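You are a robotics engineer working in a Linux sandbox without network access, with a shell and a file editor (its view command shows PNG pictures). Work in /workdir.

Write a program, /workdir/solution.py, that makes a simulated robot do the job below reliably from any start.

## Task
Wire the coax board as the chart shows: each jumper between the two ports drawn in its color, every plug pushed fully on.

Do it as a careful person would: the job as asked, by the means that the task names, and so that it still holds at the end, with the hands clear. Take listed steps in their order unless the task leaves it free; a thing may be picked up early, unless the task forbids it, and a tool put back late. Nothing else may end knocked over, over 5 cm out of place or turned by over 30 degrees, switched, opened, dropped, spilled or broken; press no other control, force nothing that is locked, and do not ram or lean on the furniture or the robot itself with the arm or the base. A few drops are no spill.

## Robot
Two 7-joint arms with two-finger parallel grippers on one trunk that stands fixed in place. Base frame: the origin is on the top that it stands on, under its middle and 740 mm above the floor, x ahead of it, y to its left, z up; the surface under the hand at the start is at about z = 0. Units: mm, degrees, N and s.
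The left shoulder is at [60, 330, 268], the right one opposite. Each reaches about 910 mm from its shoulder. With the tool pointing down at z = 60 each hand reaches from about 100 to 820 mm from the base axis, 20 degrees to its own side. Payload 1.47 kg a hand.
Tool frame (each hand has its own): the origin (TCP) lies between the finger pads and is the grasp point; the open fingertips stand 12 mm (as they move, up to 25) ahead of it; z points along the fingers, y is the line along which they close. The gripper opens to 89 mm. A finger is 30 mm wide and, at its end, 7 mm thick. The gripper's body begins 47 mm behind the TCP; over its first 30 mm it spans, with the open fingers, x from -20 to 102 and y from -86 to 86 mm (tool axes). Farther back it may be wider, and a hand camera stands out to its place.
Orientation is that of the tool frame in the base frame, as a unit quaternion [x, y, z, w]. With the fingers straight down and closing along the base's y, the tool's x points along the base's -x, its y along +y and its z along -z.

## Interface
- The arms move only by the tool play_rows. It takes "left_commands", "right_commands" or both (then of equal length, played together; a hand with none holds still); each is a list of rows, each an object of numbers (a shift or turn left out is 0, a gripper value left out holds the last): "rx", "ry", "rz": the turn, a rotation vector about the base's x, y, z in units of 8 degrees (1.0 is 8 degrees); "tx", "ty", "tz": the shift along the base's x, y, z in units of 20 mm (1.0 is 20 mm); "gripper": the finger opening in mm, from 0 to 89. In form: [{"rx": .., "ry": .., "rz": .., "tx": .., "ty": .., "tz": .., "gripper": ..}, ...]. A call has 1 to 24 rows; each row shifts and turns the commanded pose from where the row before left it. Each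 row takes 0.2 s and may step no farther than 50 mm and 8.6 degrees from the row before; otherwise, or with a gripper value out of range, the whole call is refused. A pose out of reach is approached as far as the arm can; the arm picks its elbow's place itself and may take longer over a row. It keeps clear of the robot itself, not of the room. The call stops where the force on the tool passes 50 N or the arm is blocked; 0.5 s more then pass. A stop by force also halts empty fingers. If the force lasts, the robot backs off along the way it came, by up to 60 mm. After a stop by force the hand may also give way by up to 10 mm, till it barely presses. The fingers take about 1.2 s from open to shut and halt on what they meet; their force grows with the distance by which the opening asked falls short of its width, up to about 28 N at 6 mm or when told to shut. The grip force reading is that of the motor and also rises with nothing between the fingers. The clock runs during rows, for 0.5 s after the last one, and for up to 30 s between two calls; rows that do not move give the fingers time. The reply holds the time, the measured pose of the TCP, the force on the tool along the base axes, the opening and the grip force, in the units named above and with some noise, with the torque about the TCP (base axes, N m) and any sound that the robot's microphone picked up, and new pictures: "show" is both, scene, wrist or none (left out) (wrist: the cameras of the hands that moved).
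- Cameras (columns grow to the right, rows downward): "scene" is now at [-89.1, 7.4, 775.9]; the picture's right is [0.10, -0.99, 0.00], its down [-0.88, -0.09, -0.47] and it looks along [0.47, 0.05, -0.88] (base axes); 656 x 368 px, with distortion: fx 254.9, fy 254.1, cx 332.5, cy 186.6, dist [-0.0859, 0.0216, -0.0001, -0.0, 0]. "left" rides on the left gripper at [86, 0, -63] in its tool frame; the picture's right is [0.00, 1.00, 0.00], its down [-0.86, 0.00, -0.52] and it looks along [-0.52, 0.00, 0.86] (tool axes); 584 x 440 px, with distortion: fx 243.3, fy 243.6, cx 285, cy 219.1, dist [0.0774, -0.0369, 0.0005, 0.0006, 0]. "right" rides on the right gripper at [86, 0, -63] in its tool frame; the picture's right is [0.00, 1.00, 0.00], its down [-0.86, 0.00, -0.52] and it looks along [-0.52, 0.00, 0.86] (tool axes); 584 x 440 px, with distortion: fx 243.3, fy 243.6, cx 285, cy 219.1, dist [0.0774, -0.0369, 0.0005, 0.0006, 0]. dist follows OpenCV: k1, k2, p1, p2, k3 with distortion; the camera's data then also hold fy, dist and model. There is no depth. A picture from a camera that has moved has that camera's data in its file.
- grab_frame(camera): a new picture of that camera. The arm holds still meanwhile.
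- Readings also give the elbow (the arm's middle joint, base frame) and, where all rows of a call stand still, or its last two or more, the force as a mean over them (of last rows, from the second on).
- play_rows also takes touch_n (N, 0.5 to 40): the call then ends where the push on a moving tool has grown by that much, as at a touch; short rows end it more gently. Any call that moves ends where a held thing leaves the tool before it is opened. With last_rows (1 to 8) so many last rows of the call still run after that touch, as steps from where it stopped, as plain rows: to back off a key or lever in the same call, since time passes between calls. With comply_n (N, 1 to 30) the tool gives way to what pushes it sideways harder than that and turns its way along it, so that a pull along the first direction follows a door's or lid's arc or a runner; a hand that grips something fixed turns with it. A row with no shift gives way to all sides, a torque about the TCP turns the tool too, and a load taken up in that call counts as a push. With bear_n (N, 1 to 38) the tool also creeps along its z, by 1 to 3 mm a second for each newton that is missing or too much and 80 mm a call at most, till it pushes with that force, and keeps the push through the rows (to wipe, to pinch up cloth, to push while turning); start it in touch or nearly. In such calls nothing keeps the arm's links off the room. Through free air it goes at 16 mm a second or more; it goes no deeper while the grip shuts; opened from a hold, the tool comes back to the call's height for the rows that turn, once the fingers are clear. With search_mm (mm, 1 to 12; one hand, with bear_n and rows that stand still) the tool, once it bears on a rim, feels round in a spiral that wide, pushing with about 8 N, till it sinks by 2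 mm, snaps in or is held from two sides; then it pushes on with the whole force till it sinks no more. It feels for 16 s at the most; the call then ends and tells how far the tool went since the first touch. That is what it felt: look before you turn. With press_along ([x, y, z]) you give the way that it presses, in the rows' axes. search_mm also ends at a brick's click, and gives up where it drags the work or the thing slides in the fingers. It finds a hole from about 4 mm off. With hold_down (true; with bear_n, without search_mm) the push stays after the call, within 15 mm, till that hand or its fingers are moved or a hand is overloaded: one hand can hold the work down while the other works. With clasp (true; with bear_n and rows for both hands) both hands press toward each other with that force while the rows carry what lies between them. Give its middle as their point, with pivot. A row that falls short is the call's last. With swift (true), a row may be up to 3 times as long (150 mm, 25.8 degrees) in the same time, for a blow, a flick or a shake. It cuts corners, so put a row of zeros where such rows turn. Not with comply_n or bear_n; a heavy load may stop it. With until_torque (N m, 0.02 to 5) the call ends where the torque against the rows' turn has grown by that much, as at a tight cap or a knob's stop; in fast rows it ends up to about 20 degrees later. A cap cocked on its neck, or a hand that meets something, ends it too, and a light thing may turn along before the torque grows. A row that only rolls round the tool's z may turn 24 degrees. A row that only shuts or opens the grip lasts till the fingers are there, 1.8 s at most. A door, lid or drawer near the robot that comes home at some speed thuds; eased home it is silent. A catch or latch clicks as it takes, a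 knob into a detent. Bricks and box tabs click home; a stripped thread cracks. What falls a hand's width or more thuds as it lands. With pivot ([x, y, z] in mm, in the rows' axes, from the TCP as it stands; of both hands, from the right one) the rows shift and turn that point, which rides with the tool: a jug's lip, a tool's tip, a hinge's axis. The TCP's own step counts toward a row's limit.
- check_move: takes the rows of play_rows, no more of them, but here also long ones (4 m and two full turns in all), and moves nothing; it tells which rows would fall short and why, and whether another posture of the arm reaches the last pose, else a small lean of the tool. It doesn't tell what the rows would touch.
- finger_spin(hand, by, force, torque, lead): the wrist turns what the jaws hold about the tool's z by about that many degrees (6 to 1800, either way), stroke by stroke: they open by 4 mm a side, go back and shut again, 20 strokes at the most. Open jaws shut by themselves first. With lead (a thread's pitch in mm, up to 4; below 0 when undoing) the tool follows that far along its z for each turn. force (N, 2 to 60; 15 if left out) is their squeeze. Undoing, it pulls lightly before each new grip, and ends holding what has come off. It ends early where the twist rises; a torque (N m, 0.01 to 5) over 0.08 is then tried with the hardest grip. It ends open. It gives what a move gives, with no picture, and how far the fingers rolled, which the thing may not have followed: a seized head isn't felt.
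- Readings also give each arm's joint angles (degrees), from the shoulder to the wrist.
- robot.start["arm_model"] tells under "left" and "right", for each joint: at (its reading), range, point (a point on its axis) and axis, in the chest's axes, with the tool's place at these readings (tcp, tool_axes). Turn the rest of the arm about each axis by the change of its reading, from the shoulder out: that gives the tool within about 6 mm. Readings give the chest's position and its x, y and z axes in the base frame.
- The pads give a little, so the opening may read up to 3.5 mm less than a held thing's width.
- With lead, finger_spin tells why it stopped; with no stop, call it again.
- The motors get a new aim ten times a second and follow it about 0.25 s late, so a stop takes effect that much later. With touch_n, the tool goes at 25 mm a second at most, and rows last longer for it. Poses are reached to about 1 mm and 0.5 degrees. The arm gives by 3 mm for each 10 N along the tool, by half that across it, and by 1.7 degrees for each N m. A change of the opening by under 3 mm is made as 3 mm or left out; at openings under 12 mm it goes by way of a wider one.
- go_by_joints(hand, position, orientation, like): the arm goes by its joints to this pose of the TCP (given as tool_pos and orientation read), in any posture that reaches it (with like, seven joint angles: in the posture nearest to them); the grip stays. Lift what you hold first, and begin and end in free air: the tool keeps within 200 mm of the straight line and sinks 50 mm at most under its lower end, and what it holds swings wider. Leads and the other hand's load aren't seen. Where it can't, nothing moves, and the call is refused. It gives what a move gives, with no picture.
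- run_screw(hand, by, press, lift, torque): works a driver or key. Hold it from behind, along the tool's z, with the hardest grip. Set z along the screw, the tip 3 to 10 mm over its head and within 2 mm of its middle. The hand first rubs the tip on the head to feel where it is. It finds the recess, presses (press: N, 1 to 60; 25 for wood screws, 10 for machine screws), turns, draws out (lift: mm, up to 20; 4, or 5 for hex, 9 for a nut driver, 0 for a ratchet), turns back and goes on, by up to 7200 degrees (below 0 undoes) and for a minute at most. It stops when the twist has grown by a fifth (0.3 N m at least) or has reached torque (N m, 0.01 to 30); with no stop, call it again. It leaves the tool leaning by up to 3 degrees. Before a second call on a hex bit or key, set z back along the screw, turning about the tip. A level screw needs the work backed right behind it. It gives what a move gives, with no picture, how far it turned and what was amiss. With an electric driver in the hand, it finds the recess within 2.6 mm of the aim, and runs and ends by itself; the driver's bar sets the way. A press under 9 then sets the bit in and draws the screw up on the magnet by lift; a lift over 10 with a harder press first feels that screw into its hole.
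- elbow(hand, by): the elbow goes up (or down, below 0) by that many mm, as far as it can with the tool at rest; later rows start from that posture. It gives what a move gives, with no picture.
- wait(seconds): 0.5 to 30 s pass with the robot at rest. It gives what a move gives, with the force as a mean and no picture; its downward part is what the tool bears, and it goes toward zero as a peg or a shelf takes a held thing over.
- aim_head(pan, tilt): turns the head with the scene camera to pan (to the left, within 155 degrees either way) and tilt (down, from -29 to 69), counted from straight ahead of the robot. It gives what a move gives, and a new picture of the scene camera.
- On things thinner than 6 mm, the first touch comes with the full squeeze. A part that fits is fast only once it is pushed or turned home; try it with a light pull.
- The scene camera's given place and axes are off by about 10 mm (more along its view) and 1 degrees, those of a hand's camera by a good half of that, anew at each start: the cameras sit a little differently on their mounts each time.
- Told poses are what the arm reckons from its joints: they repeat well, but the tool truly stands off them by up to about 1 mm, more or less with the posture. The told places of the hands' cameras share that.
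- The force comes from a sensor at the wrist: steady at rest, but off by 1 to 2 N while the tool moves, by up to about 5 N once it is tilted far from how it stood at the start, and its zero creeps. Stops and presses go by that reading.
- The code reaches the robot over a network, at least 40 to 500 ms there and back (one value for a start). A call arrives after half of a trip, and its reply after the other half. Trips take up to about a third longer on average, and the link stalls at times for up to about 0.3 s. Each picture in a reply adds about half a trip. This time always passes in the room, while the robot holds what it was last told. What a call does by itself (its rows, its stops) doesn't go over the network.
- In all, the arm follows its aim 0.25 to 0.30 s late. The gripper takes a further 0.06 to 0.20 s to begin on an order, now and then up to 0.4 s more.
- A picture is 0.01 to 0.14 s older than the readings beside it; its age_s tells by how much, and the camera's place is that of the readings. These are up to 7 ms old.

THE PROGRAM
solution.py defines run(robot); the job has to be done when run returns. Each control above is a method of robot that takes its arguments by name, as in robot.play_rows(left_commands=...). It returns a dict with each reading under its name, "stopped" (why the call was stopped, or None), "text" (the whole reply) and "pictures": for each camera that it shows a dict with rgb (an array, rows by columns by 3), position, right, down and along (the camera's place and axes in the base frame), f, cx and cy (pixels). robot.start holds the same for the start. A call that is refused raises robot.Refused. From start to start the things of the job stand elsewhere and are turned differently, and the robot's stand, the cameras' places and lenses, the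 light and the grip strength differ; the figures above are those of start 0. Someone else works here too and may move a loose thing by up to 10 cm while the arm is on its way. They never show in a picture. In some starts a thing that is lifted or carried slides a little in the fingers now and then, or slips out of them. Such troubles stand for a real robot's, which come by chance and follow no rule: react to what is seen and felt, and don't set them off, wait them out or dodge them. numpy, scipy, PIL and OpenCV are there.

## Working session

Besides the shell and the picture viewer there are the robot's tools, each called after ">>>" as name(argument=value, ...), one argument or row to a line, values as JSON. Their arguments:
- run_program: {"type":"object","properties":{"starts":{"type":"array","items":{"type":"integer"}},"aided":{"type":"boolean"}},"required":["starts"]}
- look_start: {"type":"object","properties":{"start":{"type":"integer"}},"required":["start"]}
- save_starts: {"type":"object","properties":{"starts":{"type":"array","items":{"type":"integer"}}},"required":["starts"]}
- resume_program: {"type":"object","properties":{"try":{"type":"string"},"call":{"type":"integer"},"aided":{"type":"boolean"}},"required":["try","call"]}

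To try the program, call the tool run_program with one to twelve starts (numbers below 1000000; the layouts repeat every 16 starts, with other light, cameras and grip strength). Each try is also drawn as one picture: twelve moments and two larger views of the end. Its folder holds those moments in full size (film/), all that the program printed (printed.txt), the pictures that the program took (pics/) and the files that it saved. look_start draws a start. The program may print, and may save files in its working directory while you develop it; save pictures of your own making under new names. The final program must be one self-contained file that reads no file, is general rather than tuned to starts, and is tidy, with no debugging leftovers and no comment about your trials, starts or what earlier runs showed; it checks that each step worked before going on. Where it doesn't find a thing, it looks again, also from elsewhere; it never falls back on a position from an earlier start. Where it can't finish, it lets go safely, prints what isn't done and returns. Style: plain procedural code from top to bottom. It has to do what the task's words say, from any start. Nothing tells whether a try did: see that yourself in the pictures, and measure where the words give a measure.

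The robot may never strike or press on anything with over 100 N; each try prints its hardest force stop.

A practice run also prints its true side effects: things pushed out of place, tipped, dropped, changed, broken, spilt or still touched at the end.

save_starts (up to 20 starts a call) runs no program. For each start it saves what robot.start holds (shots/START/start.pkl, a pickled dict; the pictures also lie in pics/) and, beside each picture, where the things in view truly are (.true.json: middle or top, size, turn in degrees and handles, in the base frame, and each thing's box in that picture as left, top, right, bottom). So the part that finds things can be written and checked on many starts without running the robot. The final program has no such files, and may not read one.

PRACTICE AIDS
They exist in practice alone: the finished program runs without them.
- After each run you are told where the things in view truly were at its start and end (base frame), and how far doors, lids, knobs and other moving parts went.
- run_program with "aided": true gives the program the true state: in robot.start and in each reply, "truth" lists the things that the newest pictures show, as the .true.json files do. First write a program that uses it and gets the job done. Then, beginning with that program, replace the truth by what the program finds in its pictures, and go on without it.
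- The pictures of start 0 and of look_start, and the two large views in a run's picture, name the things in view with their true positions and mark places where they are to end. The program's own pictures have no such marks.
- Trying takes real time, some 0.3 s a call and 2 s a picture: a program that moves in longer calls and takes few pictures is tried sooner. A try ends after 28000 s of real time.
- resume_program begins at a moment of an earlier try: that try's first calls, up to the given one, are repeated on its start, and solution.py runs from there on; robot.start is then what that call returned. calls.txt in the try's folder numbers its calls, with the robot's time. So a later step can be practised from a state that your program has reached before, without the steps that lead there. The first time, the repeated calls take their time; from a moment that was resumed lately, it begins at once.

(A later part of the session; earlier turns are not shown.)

>>> run_program(
  starts=[64,80,65,66,67,68,71,72,74,77,78,70],
)

```text
start 64: the program ran to its end; ended at 1280 s after 450 calls; force stops 0; side effects: none; picture: runs/019_start64/film.png
truly, at the start (base frame, mm): orange coax jumper middle [111.0, -65.0, 3.0]; orange coax plug middle [119.0, 41.0, 7.0], turned 60.0 degrees; orange coax plug middle [165.0, 27.0, 7.0], turned 13.0 degrees; white coax jumper middle [653.0, 476.0, 3.0]; white coax plug middle [585.0, 394.0, 7.0], turned -17.0 degrees; white coax plug middle [628.0, 373.0, 7.0], turned 148.0 degrees; red coax jumper middle [399.0, 529.0, 3.0]; red coax plug middle [343.0, 438.0, 7.0], turned 1.0 degrees; red coax plug middle [389.0, 423.0, 7.0], turned 155.0 degrees; blue coax jumper middle [166.0, -159.0, 3.0];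 blue coax plug middle [169.0, -52.0, 7.0], turned 29.0 degrees; blue coax plug middle [215.0, -64.0, 7.0], turned -4.0 degrees; green coax jumper middle [779.0, 264.0, 3.0]; green coax plug middle [691.0, 205.0, 7.0], turned -34.0 degrees; green coax plug middle [726.0, 172.0, 7.0], turned 132.0 degrees; wiring chart middle [565.0, -26.0, 133.0], turned -131.0 degrees
truly, at the end (base frame, mm): orange coax jumper middle [551.0, 298.0, 108.0]; orange coax plug middle [545.0, 219.0, 59.0], turned 22.0 degrees; orange coax plug middle [463.0, 319.0, 59.0], turned -87.0 degrees; white coax jumper middle [327.0, 243.0, 74.0]; white coax plug middle [338.0, 194.0, 59.0], turned -44.0 degrees; white coax plug middle [400.0, 255.0, 59.0], turned -179.0 degrees; red coax jumper middle [385.0, 127.0, 66.0]; red coax plug middle [307.0, 162.0, 59.0], turned 120.0 degrees; red coax plug middle [370.0, 45.0, 59.0], turned -144.0 degrees; blue coax jumper middle [393.0, 152.0, 142.0]; blue coax plug middle [469.0, 145.0, 60.0], turned 16.0 degrees; blue coax plug middle [277.0, 132.0, 60.0], turned -73.0 degrees; green coax jumper middle [336.0, 148.0, 75.0]; green coax plug middle [403.0, 78.0, 59.0], turned 165.0 degrees; green coax plug middle [245.0, 101.0, 59.0], turned -150.0 degrees; wiring chart middle [565.0, -26.0, 133.0], turned -131.0 degrees
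green jumper: the plug does not go on BED
orange jumper: the hanging plug could not be taken
blue jumper: the right hand is caught
blue jumper: the right hand is caught
All jumpers are wired as the chart shows.

start 80: the program ran to its end; ended at 1909 s after 635 calls; force stops 0; side effects: none; picture: runs/019_start80/film.png
truly, at the start (base frame, mm): orange coax jumper middle [111.0, -65.0, 3.0]; orange coax plug middle [119.0, 41.0, 7.0], turned 60.0 degrees; orange coax plug middle [165.0, 27.0, 7.0], turned 13.0 degrees; white coax jumper middle [653.0, 476.0, 3.0]; white coax plug middle [585.0, 394.0, 7.0], turned -17.0 degrees; white coax plug middle [628.0, 373.0, 7.0], turned 148.0 degrees; red coax jumper middle [399.0, 529.0, 3.0]; red coax plug middle [343.0, 438.0, 7.0], turned 1.0 degrees; red coax plug middle [389.0, 423.0, 7.0], turned 155.0 degrees; blue coax jumper middle [166.0, -159.0, 3.0]; blue coax plug middle [169.0, -52.0, 7.0], turned 29.0 degrees; blue coax plug middle [215.0, -64.0, 7.0], turned -4.0 degrees; green coax jumper middle [779.0, 264.0, 3.0]; green coax plug middle [691.0, 205.0, 7.0], turned -34.0 degrees; green coax plug middle [726.0, 172.0, 7.0], turned 132.0 degrees; wiring chart middle [565.0, -26.0, 133.0], turned -131.0 degrees
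truly, at the end (base frame, mm): orange coax jumper middle [551.0, 305.0, 117.0]; orange coax plug middle [545.0, 219.0, 59.0], turned 26.0 degrees; orange coax plug middle [463.0, 319.0, 59.0], turned -1.0 degrees; white coax jumper middle [331.0, 236.0, 66.0]; white coax plug middle [338.0, 194.0, 59.0], turned -46.0 degrees; white coax plug middle [400.0, 255.0, 59.0], turned -165.0 degrees; red coax jumper middle [297.0, 78.0, 67.0]; red coax plug middle [370.0, 45.0, 59.0], turned -96.0 degrees; red coax plug middle [307.0, 162.0, 60.0], turned 134.0 degrees; blue coax jumper middle [363.0, 139.0, 98.0]; blue coax plug middle [469.0, 145.0, 59.0], turned 16.0 degrees; blue coax plug middle [276.0, 130.0, 60.0], turned 157.0 degrees; green coax jumper middle [310.0, 106.0, 138.0]; green coax plug middle [245.0, 100.0, 59.0], turned -75.0 degrees; green coax plug middle [403.0, 78.0, 59.0], turned 125.0 degrees; wiring chart middle [565.0, -26.0, 133.0], turned -131.0 degrees
green jumper: the arm was stopped: stopped in row 8 (left hand): the held thing left the tool; the commanded pose is now the measured one
green jumper: the left hand is caught
green jumper: the left hand is caught
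green jumper: the left hand is caught
laying the green jumper down: the left hand is caught
laying the green jumper down: the left hand is caught
laying the green jumper down: the left hand is caught
green jumper: the left hand is caught
green jumper: the left hand is caught
green jumper: the left hand is caught
green jumper: the left hand is caught
laying the green jumper down: the left hand is caught
laying the green jumper down: the left hand is caught
laying the green jumper down: the left hand is caught
white jumper: the left hand is caught
white jumper: the left hand is caught
white jumper: the left hand is caught
white jumper: the left hand is caught
laying the white jumper down: the left hand is caught
laying the white jumper down: the left hand is caught
laying the white jumper down: the right hand is caught
blue jumper: the plug does not go on splitter 2
blue jumper: the left hand is caught
orange jumper: the plug does not go on amplifier IN
All jumpers are wired as the chart shows.

start 65: the program ran to its end; ended at 1358 s after 437 calls; force stops 0; side effects: none; picture: runs/019_start65/film.png
truly, at the start (base frame, mm): orange coax jumper middle [138.0, -124.0, 3.0]; orange coax plug middle [135.0, -18.0, 7.0], turned 65.0 degrees; orange coax plug middle [182.0, -27.0, 7.0], turned 18.0 degrees; white coax jumper middle [370.0, 595.0, 3.0]; white coax plug middle [298.0, 516.0, 7.0], turned -20.0 degrees; white coax plug middle [340.0, 493.0, 7.0], turned 145.0 degrees; red coax jumper middle [185.0, 658.0, 3.0]; red coax plug middle [222.0, 558.0, 7.0], turned 53.0 degrees; red coax plug middle [262.0, 584.0, 7.0], turned -153.0 degrees; blue coax jumper middle [323.0, -101.0, 3.0]; blue coax plug middle [347.0, 3.0, 7.0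], turned 17.0 degrees; blue coax plug middle [390.0, -18.0, 7.0], turned -15.0 degrees; green coax jumper middle [537.0, 581.0, 3.0]; green coax plug middle [469.0, 499.0, 7.0], turned -17.0 degrees; green coax plug middle [512.0, 478.0, 7.0], turned 148.0 degrees; wiring chart middle [587.0, 195.0, 133.0], turned -94.0 degrees
truly, at the end (base frame, mm): orange coax jumper middle [301.0, 356.0, 75.0]; orange coax plug middle [252.0, 403.0, 59.0], turned -102.0 degrees; orange coax plug middle [380.0, 390.0, 59.0], turned 65.0 degrees; white coax jumper middle [194.0, 271.0, 102.0]; white coax plug middle [252.0, 226.0, 59.0], turned -68.0 degrees; white coax plug middle [252.0, 313.0, 59.0], turned 124.0 degrees; red coax jumper middle [237.0, 273.0, 68.0]; red coax plug middle [129.0, 247.0, 8.0], turned 147.0 degrees; red coax plug middle [252.0, 182.0, 59.0], turned -100.0 degrees; blue coax jumper middle [284.0, 239.0, 106.0]; blue coax plug middle [380.0, 284.0, 59.0], turned -43.0 degrees; blue coax plug middle [252.0, 138.0, 59.0], turned 96.0 degrees; green coax jumper middle [337.0, 122.0, 148.0]; green coax plug middle [380.0, 189.0, 59.0], turned 106.0 degrees; green coax plug middle [253.0, 93.0, 60.0], turned -106.0 degrees
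red jumper: the hanging plug could not be taken
red jumper: there is no clear way for the arm
red jumper: there is no clear way for the arm
red jumper: there is no clear way for the arm
red jumper: there is no clear way for the arm
laying the red jumper down: there is no clear way for the arm
laying the red jumper down: there is no clear way for the arm
laying the red jumper down: there is no clear way for the arm
red jumper: there is no clear way for the arm
red jumper: there is no clear way for the arm
red jumper: there is no clear way for the arm
red jumper: there is no clear way for the arm
laying the red jumper down: there is no clear way for the arm
laying the red jumper down: there is no clear way for the arm
laying the red jumper down: there is no clear way for the arm
Not done: red

start 66: the program ran to its end; ended at 1351 s after 514 calls; force stops 0; side effects: none; picture: runs/019_start66/film.png
truly, at the start (base frame, mm): orange coax jumper middle [225.0, -132.0, 3.0]; orange coax plug middle [202.0, -28.0, 7.0], turned 76.0 degrees; orange coax plug middle [250.0, -29.0, 7.0], turned 30.0 degrees; white coax jumper middle [360.0, 607.0, 3.0]; white coax plug middle [314.0, 511.0, 7.0], turned -3.0 degrees; red coax jumper middle [75.0, 568.0, 3.0]; red coax plug middle [67.0, 461.0, 7.0], turned 28.0 degrees; red coax plug middle [114.0, 468.0, 7.0], turned -178.0 degrees; blue coax jumper middle [335.0, -151.0, 3.0]; blue coax plug middle [341.0, -44.0, 7.0], turned 27.0 degrees; blue coax plug middle [387.0, -58.0, 7.0], turned -6.0 degrees; green coax jumper middle [438.0, 644.0, 3.0]; green coax plug middle [414.0, 540.0, 7.0], turned 10.0 degrees; green coax plug middle [462.0, 540.0, 7.0], turned 175.0 degrees; wiring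 chart middle [567.0, 141.0, 133.0], turned -103.0 degrees
truly, at the end (base frame, mm): orange coax jumper middle [325.0, 375.0, 151.0]; orange coax plug middle [380.0, 390.0, 59.0], turned 52.0 degrees; white coax jumper middle [285.0, 265.0, 65.0]; white coax plug middle [252.0, 313.0, 59.0], turned 21.0 degrees; white coax plug middle [252.0, 226.0, 59.0], turned 6.0 degrees; red coax jumper middle [319.0, 198.0, 83.0]; red coax plug middle [252.0, 182.0, 59.0], turned -80.0 degrees; red coax plug middle [380.0, 143.0, 59.0], turned 140.0 degrees; blue coax jumper middle [279.0, 238.0, 100.0]; blue coax plug middle [380.0, 284.0, 59.0], turned -116.0 degrees; blue coax plug middle [252.0, 138.0, 59.0], turned 31.0 degrees; green coax jumper middle [344.0, 112.0, 132.0]; green coax plug middle [380.0, 190.0, 59.0], turned 48.0 degrees; green coax plug middle [252.0, 94.0, 59.0], turned -103.0 degrees
white jumper: the hanging plug could not be taken
white jumper: the plug does not go on splitter IN
green jumper: the hanging plug could not be taken
All jumpers are wired as the chart shows.

start 67: the program ran to its end; ended at 1183 s after 448 calls; force stops 0; side effects: none; picture: runs/019_start67/film.png
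truly, at the start (base frame, mm): orange coax jumper middle [228.0, -152.0, 5.0]; orange coax plug middle [190.0, -53.0, 7.0], turned 8.0 degrees; orange coax plug middle [237.0, -46.0, 8.0], turned -5.0 degrees; white coax jumper middle [294.0, 646.0, 5.0]; white coax plug middle [325.0, 545.0, 7.0], turned -149.0 degrees; white coax plug middle [366.0, 569.0, 7.0], turned -148.0 degrees; red coax jumper middle [196.0, 629.0, 3.0]; red coax plug middle [130.0, 546.0, 7.0], turned 139.0 degrees; red coax plug middle [173.0, 525.0, 7.0], turned 150.0 degrees; blue coax jumper middle [273.0, -97.0, 3.0]; blue coax plug middle [292.0, 7.0, 7.0], turned -20.0 degrees; blue coax plug middle [337.0, -10.0, 7.0], turned -20.0 degrees; green coax jumper middle [351.0, 581.0, 3.0]; green coax plug middle [371.0, 476.0, 7.0], turned 51.0 degrees; wiring chart middle [592.0, 351.0, 133.0], turned -92.0 degrees
truly, at the end (base frame, mm): orange coax jumper middle [305.0, 357.0, 76.0]; orange coax plug middle [252.0, 403.0, 59.0], turned -79.0 degrees; orange coax plug middle [380.0, 390.0, 59.0], turned 43.0 degrees; white coax jumper middle [199.0, 271.0, 85.0]; white coax plug middle [252.0, 226.0, 59.0], turned -113.0 degrees; white coax plug middle [252.0, 313.0, 59.0], turned 148.0 degrees; red coax jumper middle [306.0, 152.0, 65.0]; red coax plug middle [380.0, 143.0, 59.0], turned 10.0 degrees; red coax plug middle [252.0, 182.0, 59.0], turned 23.0 degrees; blue coax jumper middle [339.0, 207.0, 116.0]; blue coax plug middle [252.0, 139.0, 60.0], turned 72.0 degrees; blue coax plug middle [380.0, 284.0, 59.0], turned -70.0 degrees; green coax jumper middle [287.0, 175.0, 99.0]; green coax plug middle [252.0, 94.0, 59.0], turned -88.0 degrees; green coax plug middle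 [380.0, 190.0, 59.0], turned 139.0 degrees
red jumper: the hanging plug could not be taken
red jumper: the plug does not go on splitter 1
All jumpers are wired as the chart shows.

start 68: the program ran to its end; ended at 1389 s after 459 calls; force stops 0; side effects: none; picture: runs/019_start68/film.png
truly, at the start (base frame, mm): orange coax jumper middle [96.0, -56.0, 3.0]; orange coax plug middle [123.0, 47.0, 7.0], turned 49.0 degrees; orange coax plug middle [165.0, 25.0, 7.0], turned 3.0 degrees; white coax jumper middle [330.0, 655.0, 3.0]; white coax plug middle [283.0, 560.0, 7.0], turned -4.0 degrees; white coax plug middle [329.0, 549.0, 7.0], turned 162.0 degrees; red coax jumper middle [98.0, 559.0, 3.0]; red coax plug middle [127.0, 456.0, 7.0], turned 48.0 degrees; red coax plug middle [169.0, 479.0, 7.0], turned -158.0 degrees; blue coax jumper middle [237.0, -132.0, 3.0]; blue coax plug middle [221.0, -27.0, 7.0], turned 39.0 degrees; blue coax plug middle [269.0, -30.0, 7.0], turned 7.0 degrees; green coax jumper middle [474.0, 581.0, 3.0]; green coax plug middle [413.0, 493.0, 7.0], turned -12.0 degrees; green coax plug middle [458.0, 476.0, 7.0], turned 153.0 degrees; wiring chart middle [605.0, 340.0, 133.0], turned -93.0 degrees
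truly, at the end (base frame, mm): orange coax jumper middle [288.0, 363.0, 78.0]; orange coax plug middle [252.0, 402.0, 60.0], turned 105.0 degrees; orange coax plug middle [380.0, 390.0, 59.0], turned 29.0 degrees; white coax jumper middle [194.0, 266.0, 103.0]; white coax plug middle [252.0, 226.0, 59.0], turned -43.0 degrees; white coax plug middle [252.0, 313.0, 59.0], turned 132.0 degrees; red coax jumper middle [315.0, 194.0, 71.0]; red coax plug middle [252.0, 182.0, 59.0], turned -71.0 degrees; red coax plug middle [380.0, 143.0, 59.0], turned 133.0 degrees; blue coax jumper middle [333.0, 188.0, 117.0]; blue coax plug middle [252.0, 138.0, 59.0], turned 32.0 degrees; blue coax plug middle [380.0, 282.0, 60.0], turned -78.0 degrees; green coax jumper middle [289.0, 176.0, 101.0]; green coax plug middle [252.0, 94.0, 59.0], turned -85.0 degrees; green coax plug middle [380.0, 190.0, 59.0], turned 136.0 degrees
orange jumper: the left hand is caught
orange jumper: the left hand is caught
orange jumper: the left hand is caught
orange jumper: the left hand is caught
laying the orange jumper down: the left hand is caught
laying the orange jumper down: the left hand is caught
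laying the orange jumper down: the left hand is caught
orange jumper: the left hand is caught
orange jumper: the left hand is caught
orange jumper: the left hand is caught
All jumpers are wired as the chart shows.

start 71: the program ran to its end; ended at 1483 s after 535 calls; force stops 0; side effects: none; picture: runs/019_start71/film.png
truly, at the start (base frame, mm): orange coax jumper middle [139.0, -68.0, 3.0]; orange coax plug middle [105.0, 35.0, 7.0], turned 21.0 degrees; orange coax plug middle [150.0, 34.0, 7.0], turned 172.0 degrees; white coax jumper middle [367.0, 596.0, 3.0]; white coax plug middle [302.0, 511.0, 7.0], turned -15.0 degrees; white coax plug middle [346.0, 492.0, 7.0], turned 150.0 degrees; red coax jumper middle [149.0, 584.0, 3.0]; red coax plug middle [138.0, 478.0, 7.0], turned 26.0 degrees; red coax plug middle [186.0, 484.0, 7.0], turned -179.0 degrees; blue coax jumper middle [236.0, -91.0, 3.0]; blue coax plug middle [220.0, 10.0, 7.0], turned -2.0 degrees; blue coax plug middle [263.0, 16.0, 7.0], turned 11.0 degrees; green coax jumper middle [544.0, 588.0, 3.0]; green coax plug middle [466.0, 516.0, 7.0], turned -24.0 degrees; green coax plug middle [506.0, 489.0, 7.0], turned 141.0 degrees; wiring chart middle [579.0, 195.0, 133.0], turned -85.0 degrees
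truly, at the end (base frame, mm): orange coax jumper middle [331.0, 430.0, 55.0]; orange coax plug middle [379.0, 389.0, 62.0], turned 67.0 degrees; orange coax plug middle [252.0, 404.0, 59.0], turned -80.0 degrees; white coax jumper middle [310.0, 270.0, 108.0]; white coax plug middle [252.0, 313.0, 60.0], turned 90.0 degrees; white coax plug middle [252.0, 225.0, 60.0], turned -106.0 degrees; red coax jumper middle [317.0, 182.0, 70.0]; red coax plug middle [252.0, 182.0, 59.0], turned -84.0 degrees; red coax plug middle [380.0, 142.0, 59.0], turned 176.0 degrees; blue coax jumper middle [278.0, 243.0, 99.0]; blue coax plug middle [380.0, 284.0, 59.0], turned -121.0 degrees; blue coax plug middle [252.0, 138.0, 59.0], turned 96.0 degrees; green coax jumper middle [333.0, 109.0, 112.0]; green coax plug middle [380.0, 190.0, 59.0], turned 24.0 degrees; green coax plug middle [251.0, 94.0, 60.0], turned -71.0 degrees
white jumper: the hanging plug could not be taken
orange jumper: the hanging plug could not be taken
orange jumper: the right hand fell short
orange jumper: there is no clear way for the arm
orange jumper: there is no clear way for the arm
laying the orange jumper down: there is no clear way for the arm
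laying the orange jumper down: there is no clear way for the arm
laying the orange jumper down: there is no clear way for the arm
orange jumper: there is no clear way for the arm
orange jumper: there is no clear way for the arm
orange jumper: there is no clear way for the arm
orange jumper: there is no clear way for the arm
laying the orange jumper down: there is no clear way for the arm
laying the orange jumper down: there is no clear way for the arm
laying the orange jumper down: there is no clear way for the arm
green jumper: the hanging plug could not be taken
orange jumper: there is no clear way for the arm
orange jumper: there is no clear way for the arm
orange jumper: there is no clear way for the arm
orange jumper: there is no clear way for the arm
laying the orange jumper down: there is no clear way for the arm
laying the orange jumper down: there is no clear way for the arm
laying the orange jumper down: there is no clear way for the arm
orange jumper: there is no clear way for the arm
orange jumper: there is no clear way for the arm
orange jumper: there is no clear way for the arm
orange jumper: there is no clear way for the arm
laying the orange jumper down: there is no clear way for the arm
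laying the orange jumper down: there is no clear way for the arm
laying the orange jumper down: there is no clear way for the arm
Not done: orange

start 72: the program ran to its end; ended at 1231 s after 447 calls; force stops 0; side effects: none; picture: runs/019_start72/film.png
truly, at the start (base frame, mm): orange coax jumper middle [102.0, -98.0, 3.0]; orange coax plug middle [107.0, 8.0, 7.0], turned 61.0 degrees; orange coax plug middle [153.0, -5.0, 7.0], turned 14.0 degrees; white coax jumper middle [292.0, 581.0, 3.0]; white coax plug middle [286.0, 474.0, 7.0], turned 19.0 degrees; white coax plug middle [333.0, 482.0, 7.0], turned -176.0 degrees; blue coax jumper middle [439.0, -71.0, 3.0]; blue coax plug middle [363.0, 3.0, 7.0], turned 76.0 degrees; blue coax plug middle [403.0, 30.0, 7.0], turned 44.0 degrees; green coax jumper middle [380.0, 658.0, 3.0]; green coax plug middle [364.0, 553.0, 7.0], turned 14.0 degrees; green coax plug middle [412.0, 556.0, 7.0], turned 179.0 degrees; wiring chart middle [614.0, 245.0, 133.0], turned -86.0 degrees
truly, at the end (base frame, mm): orange coax jumper middle [318.0, 352.0, 114.0]; orange coax plug middle [252.0, 404.0, 59.0], turned -106.0 degrees; orange coax plug middle [380.0, 390.0, 59.0], turned 45.0 degrees; white coax jumper middle [194.0, 267.0, 91.0]; white coax plug middle [252.0, 226.0, 59.0], turned -81.0 degrees; white coax plug middle [252.0, 313.0, 59.0], turned 131.0 degrees; red coax jumper middle [314.0, 198.0, 75.0]; red coax plug middle [252.0, 181.0, 59.0], turned -86.0 degrees; red coax plug middle [380.0, 143.0, 59.0], turned 113.0 degrees; blue coax jumper middle [278.0, 242.0, 104.0]; blue coax plug middle [380.0, 284.0, 59.0], turned -96.0 degrees; blue coax plug middle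 [252.0, 138.0, 59.0], turned 101.0 degrees; green coax jumper middle [285.0, 175.0, 103.0]; green coax plug middle [252.0, 94.0, 59.0], turned -85.0 degrees; green coax plug middle [380.0, 190.0, 59.0], turned 132.0 degrees
orange jumper: the plug does not go on LINE
orange jumper: there is no clear way for the arm
orange jumper: there is no clear way for the arm
orange jumper: there is no clear way for the arm
laying the orange jumper down: there is no clear way for the arm
laying the orange jumper down: there is no clear way for the arm
laying the orange jumper down: there is no clear way for the arm
orange jumper: the left hand is caught
orange jumper: the left hand is caught
All jumpers are wired as the chart shows.

start 74: the program ran to its end; ended at 1389 s after 537 calls; force stops 0; side effects: none; picture: runs/019_start74/film.png
truly, at the start (base frame, mm): orange coax jumper middle [188.0, -10.0, 3.0]; orange coax plug middle [158.0, 92.0, 7.0], turned 80.0 degrees; orange coax plug middle [206.0, 95.0, 7.0], turned 33.0 degrees; white coax jumper middle [351.0, 587.0, 5.0]; red coax jumper middle [295.0, 578.0, 3.0]; red coax plug middle [226.0, 502.0, 7.0], turned 150.0 degrees; red coax plug middle [263.0, 472.0, 7.0], turned 150.0 degrees; blue coax jumper middle [336.0, -117.0, 3.0]; blue coax plug middle [333.0, -10.0, 7.0], turned 31.0 degrees; blue coax plug middle [380.0, -20.0, 7.0], turned -1.0 degrees; green coax jumper middle [502.0, 574.0, 3.0]; green coax plug middle [482.0, 470.0, 7.0], turned 165.0 degrees; green coax plug middle [530.0, 470.0, 7.0], turned 176.0 degrees; wiring chart middle [635.0, 127.0, 133.0], turned -79.0 degrees
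truly, at the end (base frame, mm): orange coax jumper middle [361.0, 352.0, 104.0]; orange coax plug middle [302.0, 403.0, 59.0], turned 12.0 degrees; orange coax plug middle [430.0, 390.0, 59.0], turned 77.0 degrees; white coax jumper middle [248.0, 270.0, 90.0]; white coax plug middle [302.0, 226.0, 59.0], turned -83.0 degrees; white coax plug middle [302.0, 313.0, 59.0], turned 150.0 degrees; red coax jumper middle [349.0, 56.0, 36.0]; red coax plug middle [460.0, -32.0, 7.0], turned -67.0 degrees; red coax plug middle [302.0, 181.0, 60.0], turned -103.0 degrees; blue coax jumper middle [330.0, 249.0, 110.0]; blue coax plug middle [431.0, 284.0, 59.0], turned 122.0 degrees; blue coax plug middle [302.0, 138.0, 59.0], turned 87.0 degrees; green coax jumper middle [332.0, 178.0, 112.0]; green coax plug middle [302.0, 94.0, 59.0], turned -84.0 degrees; green coax plug middle [430.0, 190.0, 59.0], turned 116.0 degrees
red jumper: the hanging plug could not be taken
red jumper: there is no clear way for the arm
red jumper: there is no clear way for the arm
red jumper: there is no clear way for the arm
red jumper: there is no clear way for the arm
laying the red jumper down: there is no clear way for the arm
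laying the red jumper down: there is no clear way for the arm
laying the red jumper down: there is no clear way for the arm
red jumper: there is no clear way for the arm
red jumper: there is no clear way for the arm
red jumper: there is no clear way for the arm
red jumper: there is no clear way for the arm
laying the red jumper down: there is no clear way for the arm
laying the red jumper down: there is no clear way for the arm
laying the red jumper down: there is no clear way for the arm
Not done: red

start 77: the program ran to its end; ended at 1315 s after 403 calls; force stops 0; side effects: none; picture: runs/019_start77/film.png
truly, at the start (base frame, mm): orange coax jumper middle [212.0, -40.0, 3.0]; orange coax plug middle [146.0, 43.0, 7.0], turned 102.0 degrees; orange coax plug middle [189.0, 64.0, 7.0], turned 56.0 degrees; white coax jumper middle [351.0, 589.0, 3.0]; white coax plug middle [332.0, 484.0, 7.0], turned 12.0 degrees; white coax plug middle [380.0, 487.0, 7.0], turned 178.0 degrees; red coax jumper middle [224.0, 655.0, 3.0]; red coax plug middle [223.0, 548.0, 7.0], turned 32.0 degrees; red coax plug middle [270.0, 559.0, 7.0], turned -174.0 degrees; blue coax jumper middle [434.0, -145.0, 3.0]; blue coax plug middle [373.0, -57.0, 7.0], turned 65.0 degrees; blue coax plug middle [417.0, -39.0, 7.0], turned 33.0 degrees; green coax jumper middle [445.0, 589.0, 3.0]; green coax plug middle [416.0, 487.0, 7.0], turned 6.0 degrees; green coax plug middle [464.0, 484.0, 7.0], turned 172.0 degrees; wiring chart middle [655.0, 304.0, 133.0], turned -89.0 degrees
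truly, at the end (base frame, mm): orange coax jumper middle [359.0, 352.0, 111.0]; orange coax plug middle [302.0, 403.0, 59.0], turned -19.0 degrees; orange coax plug middle [430.0, 391.0, 60.0], turned 83.0 degrees; white coax jumper middle [244.0, 272.0, 98.0]; white coax plug middle [302.0, 226.0, 59.0], turned -63.0 degrees; white coax plug middle [302.0, 313.0, 59.0], turned 122.0 degrees; red coax jumper middle [361.0, 200.0, 76.0]; red coax plug middle [302.0, 181.0, 59.0], turned -76.0 degrees; red coax plug middle [430.0, 143.0, 59.0], turned 129.0 degrees; blue coax jumper middle [329.0, 239.0, 105.0]; blue coax plug middle [430.0, 284.0, 59.0], turned -118.0 degrees; blue coax plug middle [302.0, 138.0, 59.0], turned 31.0 degrees; green coax jumper middle [380.0, 130.0, 148.0]; green coax plug middle [431.0, 190.0, 59.0], turned 57.0 degrees; green coax plug middle [302.0, 93.0, 59.0], turned -100.0 degrees
green jumper: the plug does not go on BED
All jumpers are wired as the chart shows.

start 78: the program ran to its end; ended at 1280 s after 444 calls; force stops 0; side effects: none; picture: runs/019_start78/film.png
truly, at the start (base frame, mm): orange coax jumper middle [119.0, -43.0, 3.0]; orange coax plug middle [78.0, 55.0, 7.0], turned 86.0 degrees; orange coax plug middle [125.0, 63.0, 7.0], turned 40.0 degrees; white coax jumper middle [314.0, 601.0, 4.0]; white coax plug middle [283.0, 498.0, 7.0], turned 176.0 degrees; red coax jumper middle [71.0, 605.0, 3.0]; red coax plug middle [97.0, 502.0, 7.0], turned 47.0 degrees; red coax plug middle [140.0, 524.0, 7.0], turned -159.0 degrees; blue coax jumper middle [468.0, -93.0, 3.0]; blue coax plug middle [397.0, -12.0, 7.0], turned 71.0 degrees; blue coax plug middle [439.0, 11.0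, 7.0], turned 39.0 degrees; green coax jumper middle [353.0, 678.0, 3.0]; green coax plug middle [322.0, 575.0, 7.0], turned 5.0 degrees; green coax plug middle [370.0, 573.0, 7.0], turned 171.0 degrees; wiring chart middle [573.0, 380.0, 133.0], turned -91.0 degrees
truly, at the end (base frame, mm): orange coax jumper middle [322.0, 429.0, 127.0]; orange coax plug middle [379.0, 389.0, 62.0], turned 67.0 degrees; orange coax plug middle [254.0, 402.0, 60.0], turned -21.0 degrees; white coax jumper middle [196.0, 269.0, 89.0]; white coax plug middle [252.0, 226.0, 59.0], turned -95.0 degrees; white coax plug middle [252.0, 313.0, 59.0], turned 139.0 degrees; red coax jumper middle [315.0, 187.0, 67.0]; red coax plug middle [252.0, 182.0, 59.0], turned -79.0 degrees; red coax plug middle [379.0, 143.0, 59.0], turned 160.0 degrees; blue coax jumper middle [351.0, 186.0, 107.0]; blue coax plug middle [252.0, 137.0, 59.0], turned 78.0 degrees; blue coax plug middle [380.0, 284.0, 59.0], turned -179.0 degrees; green coax jumper middle [285.0, 174.0, 99.0]; green coax plug middle [253.0, 93.0, 59.0], turned -82.0 degrees; green coax plug middle [380.0, 190.0, 59.0], turned 141.0 degrees
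orange jumper: the right hand fell short
orange jumper: there is no clear way for the arm
orange jumper: there is no clear way for the arm
orange jumper: there is no clear way for the arm
laying the orange jumper down: there is no clear way for the arm
laying the orange jumper down: there is no clear way for the arm
laying the orange jumper down: there is no clear way for the arm
orange jumper: the left hand is caught
orange jumper: the left hand is caught
orange jumper: there is no clear way for the arm
orange jumper: there is no clear way for the arm
laying the orange jumper down: there is no clear way for the arm
laying the orange jumper down: there is no clear way for the arm
laying the orange jumper down: there is no clear way for the arm
blue jumper: the hanging plug could not be taken
orange jumper: there is no clear way for the arm
orange jumper: there is no clear way for the arm
orange jumper: there is no clear way for the arm
orange jumper: there is no clear way for the arm
laying the orange jumper down: there is no clear way for the arm
laying the orange jumper down: there is no clear way for the arm
laying the orange jumper down: there is no clear way for the arm
orange jumper: there is no clear way for the arm
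orange jumper: there is no clear way for the arm
orange jumper: there is no clear way for the arm
orange jumper: there is no clear way for the arm
laying the orange jumper down: there is no clear way for the arm
laying the orange jumper down: there is no clear way for the arm
laying the orange jumper down: there is no clear way for the arm
Not done: orange

start 70: the program ran to its end; ended at 1433 s after 478 calls; force stops 0; side effects: none; picture: runs/019_start70/film.png
truly, at the start (base frame, mm): orange coax jumper middle [93.0, -100.0, 3.0]; orange coax plug middle [102.0, 6.0, 7.0], turned 59.0 degrees; orange coax plug middle [148.0, -9.0, 7.0], turned 12.0 degrees; white coax jumper middle [341.0, 630.0, 4.0]; white coax plug middle [335.0, 522.0, 8.0], turned -91.0 degrees; white coax plug middle [354.0, 532.0, 7.0], turned 130.0 degrees; red coax jumper middle [317.0, 633.0, 6.0]; red coax plug middle [220.0, 588.0, 7.0], turned -47.0 degrees; red coax plug middle [265.0, 532.0, 7.0], turned -39.0 degrees; blue coax jumper middle [279.0, -79.0, 3.0]; blue coax plug middle [206.0, -1.0, 7.0], turned 73.0 degrees; blue coax plug middle [248.0, 23.0, 7.0], turned 41.0 degrees; green coax jumper middle [546.0, 587.0, 3.0]; green coax plug middle [506.0, 488.0, 7.0], turned 0.0 degrees; green coax plug middle [553.0, 481.0, 7.0], turned 166.0 degrees; wiring chart middle [603.0, 228.0, 133.0], turned -93.0 degrees
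truly, at the end (base frame, mm): orange coax jumper middle [304.0, 359.0, 74.0]; orange coax plug middle [252.0, 403.0, 59.0], turned -71.0 degrees; orange coax plug middle [380.0, 390.0, 59.0], turned 36.0 degrees; white coax jumper middle [219.0, 284.0, 150.0]; white coax plug middle [252.0, 313.0, 59.0], turned -53.0 degrees; white coax plug middle [252.0, 226.0, 59.0], turned 121.0 degrees; red coax jumper middle [252.0, 269.0, 130.0]; red coax plug middle [223.0, 270.0, 34.0], turned -147.0 degrees; red coax plug middle [252.0, 182.0, 59.0], turned -156.0 degrees; blue coax jumper middle [343.0, 197.0, 100.0]; blue coax plug middle [252.0, 139.0, 60.0], turned 78.0 degrees; blue coax plug middle [380.0, 284.0, 59.0], turned -173.0 degrees; green coax jumper middle [296.0, 176.0, 116.0]; green coax plug middle [380.0, 190.0, 59.0], turned -165.0 degrees; green coax plug middle [252.0, 94.0, 59.0], turned -118.0 degrees
red jumper: the left hand is caught
blue jumper: the hands are in each other's way
blue jumper: the hands are in each other's way
blue jumper: the hands are in each other's way
blue jumper: the hands are in each other's way
laying the blue jumper down: the hands are in each other's way
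laying the blue jumper down: the hands are in each other's way
laying the blue jumper down: the hands are in each other's way
blue jumper: the plug does not go on DEN
All jumpers are wired as the chart shows.
```

```bash
cd /workdir && cat dev/notes.sh dev/vt.py dev/t14.py && ls runs/019_start65
```

```text
grep -v -e elbow -e "play_rows stopped.*it sank" /workdir/runs/$1/notes.txt | sed 's/np.float[0-9]*//g;s/array//g;s/  */ /g;s/\(\.[0-9]\)[0-9][0-9][0-9]*/\1/g' | cut -c1-${2:-190}
from m import *
# vt.py RUN c0 c1 cols scale [tags]
L=LOGof(sys.argv[1]); a,b=int(sys.argv[2]),int(sys.argv[3]); tags=sys.argv[6].split(',') if len(sys.argv)>6 else ['']
P=[(k,p) for k,p in enumerate(L['pics']) if a<=p['call']<=b and any(p['tag'].startswith(t) for t in tags)]
cv2.imwrite('/workdir/dev/a.png',mont([lab(u8(p['rgb']),f"{k} c{p['call']} {p['cam'][0]} {p['tag']}") for k,p in P],int(sys.argv[4]),float(sys.argv[5]))); print(len(P))
for k,p in P:
    if p['tag'].startswith(('pushed','over')): print(k,[(t['name'][0],t['centre'],t.get('tilt')) for t in p['truth'] or [] if 'plug' in t['name'] and t['centre'][2]>20 and length(np.array(t['centre'])-p['now'][p['cam']+'_tool_pos'])<45])
from m import *
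L=LOGof(sys.argv[1])
for c,name,k,r in L['replies']:
    if int(sys.argv[2])<=c<=int(sys.argv[3]) and name!='grab_frame':
        bot.now=r; h=sys.argv[4]
        print(c,name,{a:b for a,b in k.items() if a not in('press_along','like','position','orientation')},np.round(pose_of(h),1),'F',r[h+'_contact_force'],'w',r[h+'_width'],r[h+'_finger_force'],(r['stopped'] or '')[:60],r.get('heard'))
calls.txt
film
film.png
log.pkl
notes.txt
pics
printed.txt
solution.py
```

```bash
cd /workdir && for s in 64 80 65 66 67 68 71 72 74 77 78 70; do echo == $s; grep -h -e order runs/019_start$s/notes.txt | cut -c1-100; grep -c HOOKED runs/019_start$s/notes.txt; grep -h -e TROUBLE runs/019_start$s/notes.txt | sed 's/^\[[0-9]* [0-9]*s\] //' | uniq -c | cut -c1-210 | head -5; done
```

```text
== 64
[26 73s] order ['red', 'green', 'white', 'orange', 'blue']
10
      1 TROUBLE green jumper the plug does not go on BED ['go_on', 'wire', 'push_on']
      1 TROUBLE orange jumper the hanging plug could not be taken ['go_on', 'wire', 'take_hanging']
      1 TROUBLE blue jumper the right hand is caught ['go_on', 'wire', 'free_hands', 'withdraw']
      1 TROUBLE blue jumper the right hand is caught ['go_on', 'free_hands', 'withdraw']
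== 80
[29 99s] order ['red', 'green', 'white', 'blue', 'orange']
92
      1 TROUBLE green jumper the arm was stopped: stopped in row 8 (left hand): the held thing left the tool; the commanded pose is now the measured one ['go_on', 'wire', 'carry_to_ports', 'travel']
      1 TROUBLE green jumper the left hand is caught ['go_on', 'wire', 'free_hands', 'withdraw']
      2 TROUBLE green jumper the left hand is caught ['go_on', 'free_hands', 'withdraw']
      3 TROUBLE laying the green jumper down the left hand is caught ['give_up', 'free_hands', 'withdraw']
      4 TROUBLE green jumper the left hand is caught ['go_on', 'free_hands', 'withdraw']
== 65
[30 104s] order ['white', 'orange', 'red', 'blue', 'green']
4
      1 TROUBLE red jumper the hanging plug could not be taken ['go_on', 'wire', 'take_hanging']
      4 TROUBLE red jumper there is no clear way for the arm ['go_on', 'regroup', 'take_standing', 'reach', 'plan']
      3 TROUBLE laying the red jumper down there is no clear way for the arm ['give_up', 'regroup', 'take_standing', 'reach', 'plan']
      4 TROUBLE red jumper there is no clear way for the arm ['go_on', 'regroup', 'take_standing', 'reach', 'plan']
      3 TROUBLE laying the red jumper down there is no clear way for the arm ['give_up', 'regroup', 'take_standing', 'reach', 'plan']
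== 66
[29 89s] order ['white', 'orange', 'red', 'blue', 'green']
0
      1 TROUBLE white jumper the hanging plug could not be taken ['go_on', 'wire', 'take_hanging']
      1 TROUBLE white jumper the plug does not go on splitter IN ['go_on', 'wire', 'push_on']
      1 TROUBLE green jumper the hanging plug could not be taken ['go_on', 'wire', 'take_hanging']
== 67
[29 90s] order ['white', 'orange', 'red', 'blue', 'green']
0
      1 TROUBLE red jumper the hanging plug could not be taken ['go_on', 'wire', 'take_hanging']
      1 TROUBLE red jumper the plug does not go on splitter 1 ['go_on', 'wire', 'push_on']
== 68
[28 96s] order ['white', 'orange', 'red', 'blue', 'green']
41
      1 TROUBLE orange jumper the left hand is caught ['go_on', 'wire', 'free_hands', 'withdraw']
      3 TROUBLE orange jumper the left hand is caught ['go_on', 'free_hands', 'withdraw']
      3 TROUBLE laying the orange jumper down the left hand is caught ['give_up', 'free_hands', 'withdraw']
      3 TROUBLE orange jumper the left hand is caught ['go_on', 'free_hands', 'withdraw']
== 71
[27 83s] order ['white', 'orange', 'red', 'blue', 'green']
3
      1 TROUBLE white jumper the hanging plug could not be taken ['go_on', 'wire', 'take_hanging']
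      1 TROUBLE orange jumper the hanging plug could not be taken ['go_on', 'wire', 'take_hanging']
      1 TROUBLE orange jumper the right hand fell short ['go_on', 'wire', 'push_on', 'press_collar', 'move', 'travel']
      2 TROUBLE orange jumper there is no clear way for the arm ['go_on', 'regroup', 'take_standing', 'reach', 'plan']
      3 TROUBLE laying the orange jumper down there is no clear way for the arm ['give_up', 'regroup', 'take_standing', 'reach', 'plan']
== 72
[30 86s] order ['white', 'orange', 'red', 'blue', 'green']
9
      1 TROUBLE orange jumper the plug does not go on LINE ['go_on', 'wire', 'push_on']
      3 TROUBLE orange jumper there is no clear way for the arm ['go_on', 'regroup', 'take_standing', 'reach', 'plan']
      3 TROUBLE laying the orange jumper down there is no clear way for the arm ['give_up', 'regroup', 'take_standing', 'reach', 'plan']
      2 TROUBLE orange jumper the left hand is caught ['go_on', 'regroup', 'free_hands', 'withdraw']
== 74
[36 117s] order ['white', 'orange', 'red', 'blue', 'green']
7
      1 TROUBLE red jumper the hanging plug could not be taken ['go_on', 'wire', 'take_hanging']
      4 TROUBLE red jumper there is no clear way for the arm ['go_on', 'regroup', 'take_standing', 'reach', 'plan']
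      3 TROUBLE laying the red jumper down there is no clear way for the arm ['give_up', 'regroup', 'take_standing', 'reach', 'plan']
      4 TROUBLE red jumper there is no clear way for the arm ['go_on', 'regroup', 'take_standing', 'reach', 'plan']
      3 TROUBLE laying the red jumper down there is no clear way for the arm ['give_up', 'regroup', 'take_standing', 'reach', 'plan']
== 77
[32 122s] order ['white', 'orange', 'red', 'blue', 'green']
0
      1 TROUBLE green jumper the plug does not go on BED ['go_on', 'wire', 'push_on']
== 78
[28 91s] order ['white', 'orange', 'red', 'blue', 'green']
13
      1 TROUBLE orange jumper the right hand fell short ['go_on', 'wire', 'push_on', 'press_collar', 'move', 'travel']
      3 TROUBLE orange jumper there is no clear way for the arm ['go_on', 'regroup', 'take_standing', 'reach', 'plan']
      3 TROUBLE laying the orange jumper down there is no clear way for the arm ['give_up', 'regroup', 'take_standing', 'reach', 'plan']
      2 TROUBLE orange jumper the left hand is caught ['go_on', 'regroup', 'free_hands', 'withdraw']
      2 TROUBLE orange jumper there is no clear way for the arm ['go_on', 'regroup', 'take_standing', 'reach', 'plan']
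== 70
[29 103s] order ['white', 'orange', 'red', 'green', 'blue']
7
      1 TROUBLE red jumper the left hand is caught ['go_on', 'wire', 'free_hands', 'withdraw']
      1 TROUBLE blue jumper the hands are in each other's way ['go_on', 'wire', 'level_hands', 'plan']
      3 TROUBLE blue jumper the hands are in each other's way ['go_on', 'regroup', 'level_hands', 'plan']
      3 TROUBLE laying the blue jumper down the hands are in each other's way ['give_up', 'regroup', 'level_hands', 'plan']
      1 TROUBLE blue jumper the plug does not go on DEN ['go_on', 'wire', 'push_on']
```

```bash
cd /workdir/dev && sh notes.sh 019_start68 170 | grep -n -B6 -m1 HOOKED; sh notes.sh 019_start68 170 | grep HOOKED | head -14; echo; sh notes.sh 019_start65 200 | grep -A22 -m1 "close red" | head -60
```

```text
32-[138 424s] took 14.1 27.6
33-[140 429s] ports [253.61 408.52 74.54 80. 37.81 0. ] [383.16 385.04 74.66 -65. 37.88 0. ]
34-[146 448s] push left 28 5 [251.92 401.2 40.16] [79.46 39.85 -0.02] 14.1 snap [0.2, 1.5, -8.2]
35-c
36-[149 458s] push right 28 5 [379.78 390.73 39.19] [-63.74 40.08 0.89] 14.8 snap [0.2, -1.9, -7.2]
37-[151 459s] play_rows stopped: stopped in row 13 (left hand): the force on the tool changed by as much as was asked; the commanded pose now lies on the row's line, as far 
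38:[151 466s] HOOKED left [255.1 418.4 216.1 79.58 39.68 0.03] [0.3, 0.5, -2.5]
[151 466s] HOOKED left [255.1 418.4 216.1 79.58 39.68 0.03] [0.3, 0.5, -2.5]
[152 469s] HOOKED left [253. 374.3 211.1 79.72 39.55 0.45] [0.2, 1.6, -4.8]
[153 472s] HOOKED left [243.4 350.8 203.3 79.84 39.37 0.5 ] [1.2, 4.3, -8.3]
[154 476s] HOOKED left [258.8 391.7 209.7 79.69 39.62 0.34] [-0.1, 0.7, -5.5]
[155 477s] HOOKED left [258.8 395. 210.8 79.79 39.6 0.38] [-0.4, 1.0, -8.0]
[156 480s] HOOKED left [243.8 374.1 205.3 79.95 39.64 0.61] [3.3, 1.1, -5.8]
[157 483s] HOOKED left [286.2 361. 209.7 79.92 39.56 0.52] [1.5, 1.5, -5.1]
[158 487s] HOOKED left [325.2 344.1 207.1 79.76 39.48 0.55] [-3.3, 3.5, -7.0]
[159 488s] HOOKED left [324.7 350.6 210.6 80.05 39.41 1.09] [-3.0, 2.8, -6.5]
[160 492s] HOOKED left [282.5 361.6 210.1 80.35 39.39 1.2 ] [2.3, 1.6, -5.0]
[161 494s] HOOKED left [305.9 357. 212.7 79.97 39.55 0.88] [-1.2, 1.7, -4.6]
[162 497s] HOOKED left [266.7 350.9 205.2 81.12 39.23 1.66] [2.9, 1.9, -4.9]
[163 499s] HOOKED left [268. 357.2 210.7 81.49 39.07 1.98] [4.2, 2.7, -7.9]
[164 502s] HOOKED left [311.5 363.8 213.1 81.09 39.27 1.82] [0.2, 1.1, -3.8]

[176 537s] close red [(([222.17, 558.33, 7.94]), ([-0.56, 0.83, 0.02]), (1.0), (1.0)), (([262.52, 584.83, 7.25]), ([-0.57, 0.82, 0.05]), (1.0), (0.99))]
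[178 541s] pregrasp 18 123.8 0 [ 0.45 0.3 -0. ] 0.9 1.0 ((0.0), ([ 0., 0., -0.]))
[181 548s] picked 0.2 14.8 27.9
[190 584s] hang right [ 305.46 -110.36 70.33] [ 320.9 -23.3 395. -100.08 -25.09 0.08] [(([ 297.6 , -107.16, 69.99]), ([ 0.04, -0.09, 1. ]), (0.57), (0.78))]
[190 584s] near -80 1.4
[192 587s] hang3 [-0.23 0.34 -0.48] [ 0.05 -0.1 0.99] 0.5 0.8
[194 593s] took 14.8 27.9
[205 626s] hang left [ 304.64 -110.77 70.02] [ 360.1 -142.9 356.6 -30.03 24.88 0.02] []
[211 639s] hang left [ 304.64 -110.77 70.02] [ 360.1 -143. 356.8 -30.03 24.88 0.02] []
[217 650s] hang left [ 304.64 -110.77 70.02] [ 360.1 -142.9 356.7 -30.03 24.88 0.02] []
[222 660s] hang left [ 304.64 -110.77 70.02] [ 360.1 -142.9 356.6 -30.03 24.88 0.02] []
[228 672s] hang left [ 304.64 -110.77 70.02] [ 360.2 -143. 356.7 -30.03 24.88 0.02] []
[234 685s] hang left [ 304.64 -110.77 70.02] [ 360.1 -142.9 356.7 -30.03 24.88 0.02] []
[234 685s] TROUBLE red jumper the hanging plug could not be taken ['go_on', 'wire', 'take_hanging']
[246 724s] hang left [ 304.92 -113.64 75.91] [ 316.3 -176.8 362.7 -79.74 24.84 0.18] [(([ 319.91, -144.43, 65.09]), ([-0.04, 0.26, 0.96]), (0.47), (0.61))]
[246 724s] near 35 1.2
[248 727s] hang3 [0.12 0.16 0.43] [-0.03 0.26 0.97] 0.4 0.7
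[250 733s] took 14.8 28.1
[253 739s] ports [383.87 149.55 74.52 65. 38.31 0. ] [254.73 174.27 74.44 -65. 38.24 0. ]
[258 760s] push left 28 5 [380.43 143.49 40.1 ] [63.95 39.41 0.22] 14.4 snap [0.7, 1.1, -6.6]
c
[261 767s] push right 28 5 [252.14 181.58 39.66] [-65.06 38.38 -0.41] 14.4 snap [0.5, -0.6, -7.6]
[263 769s] play_rows stopped: stopped in row 11 (left hand): the force on the tool changed by as much as was asked; the commanded pose now lies on the row's line, as far along as the tool got heard: N
```

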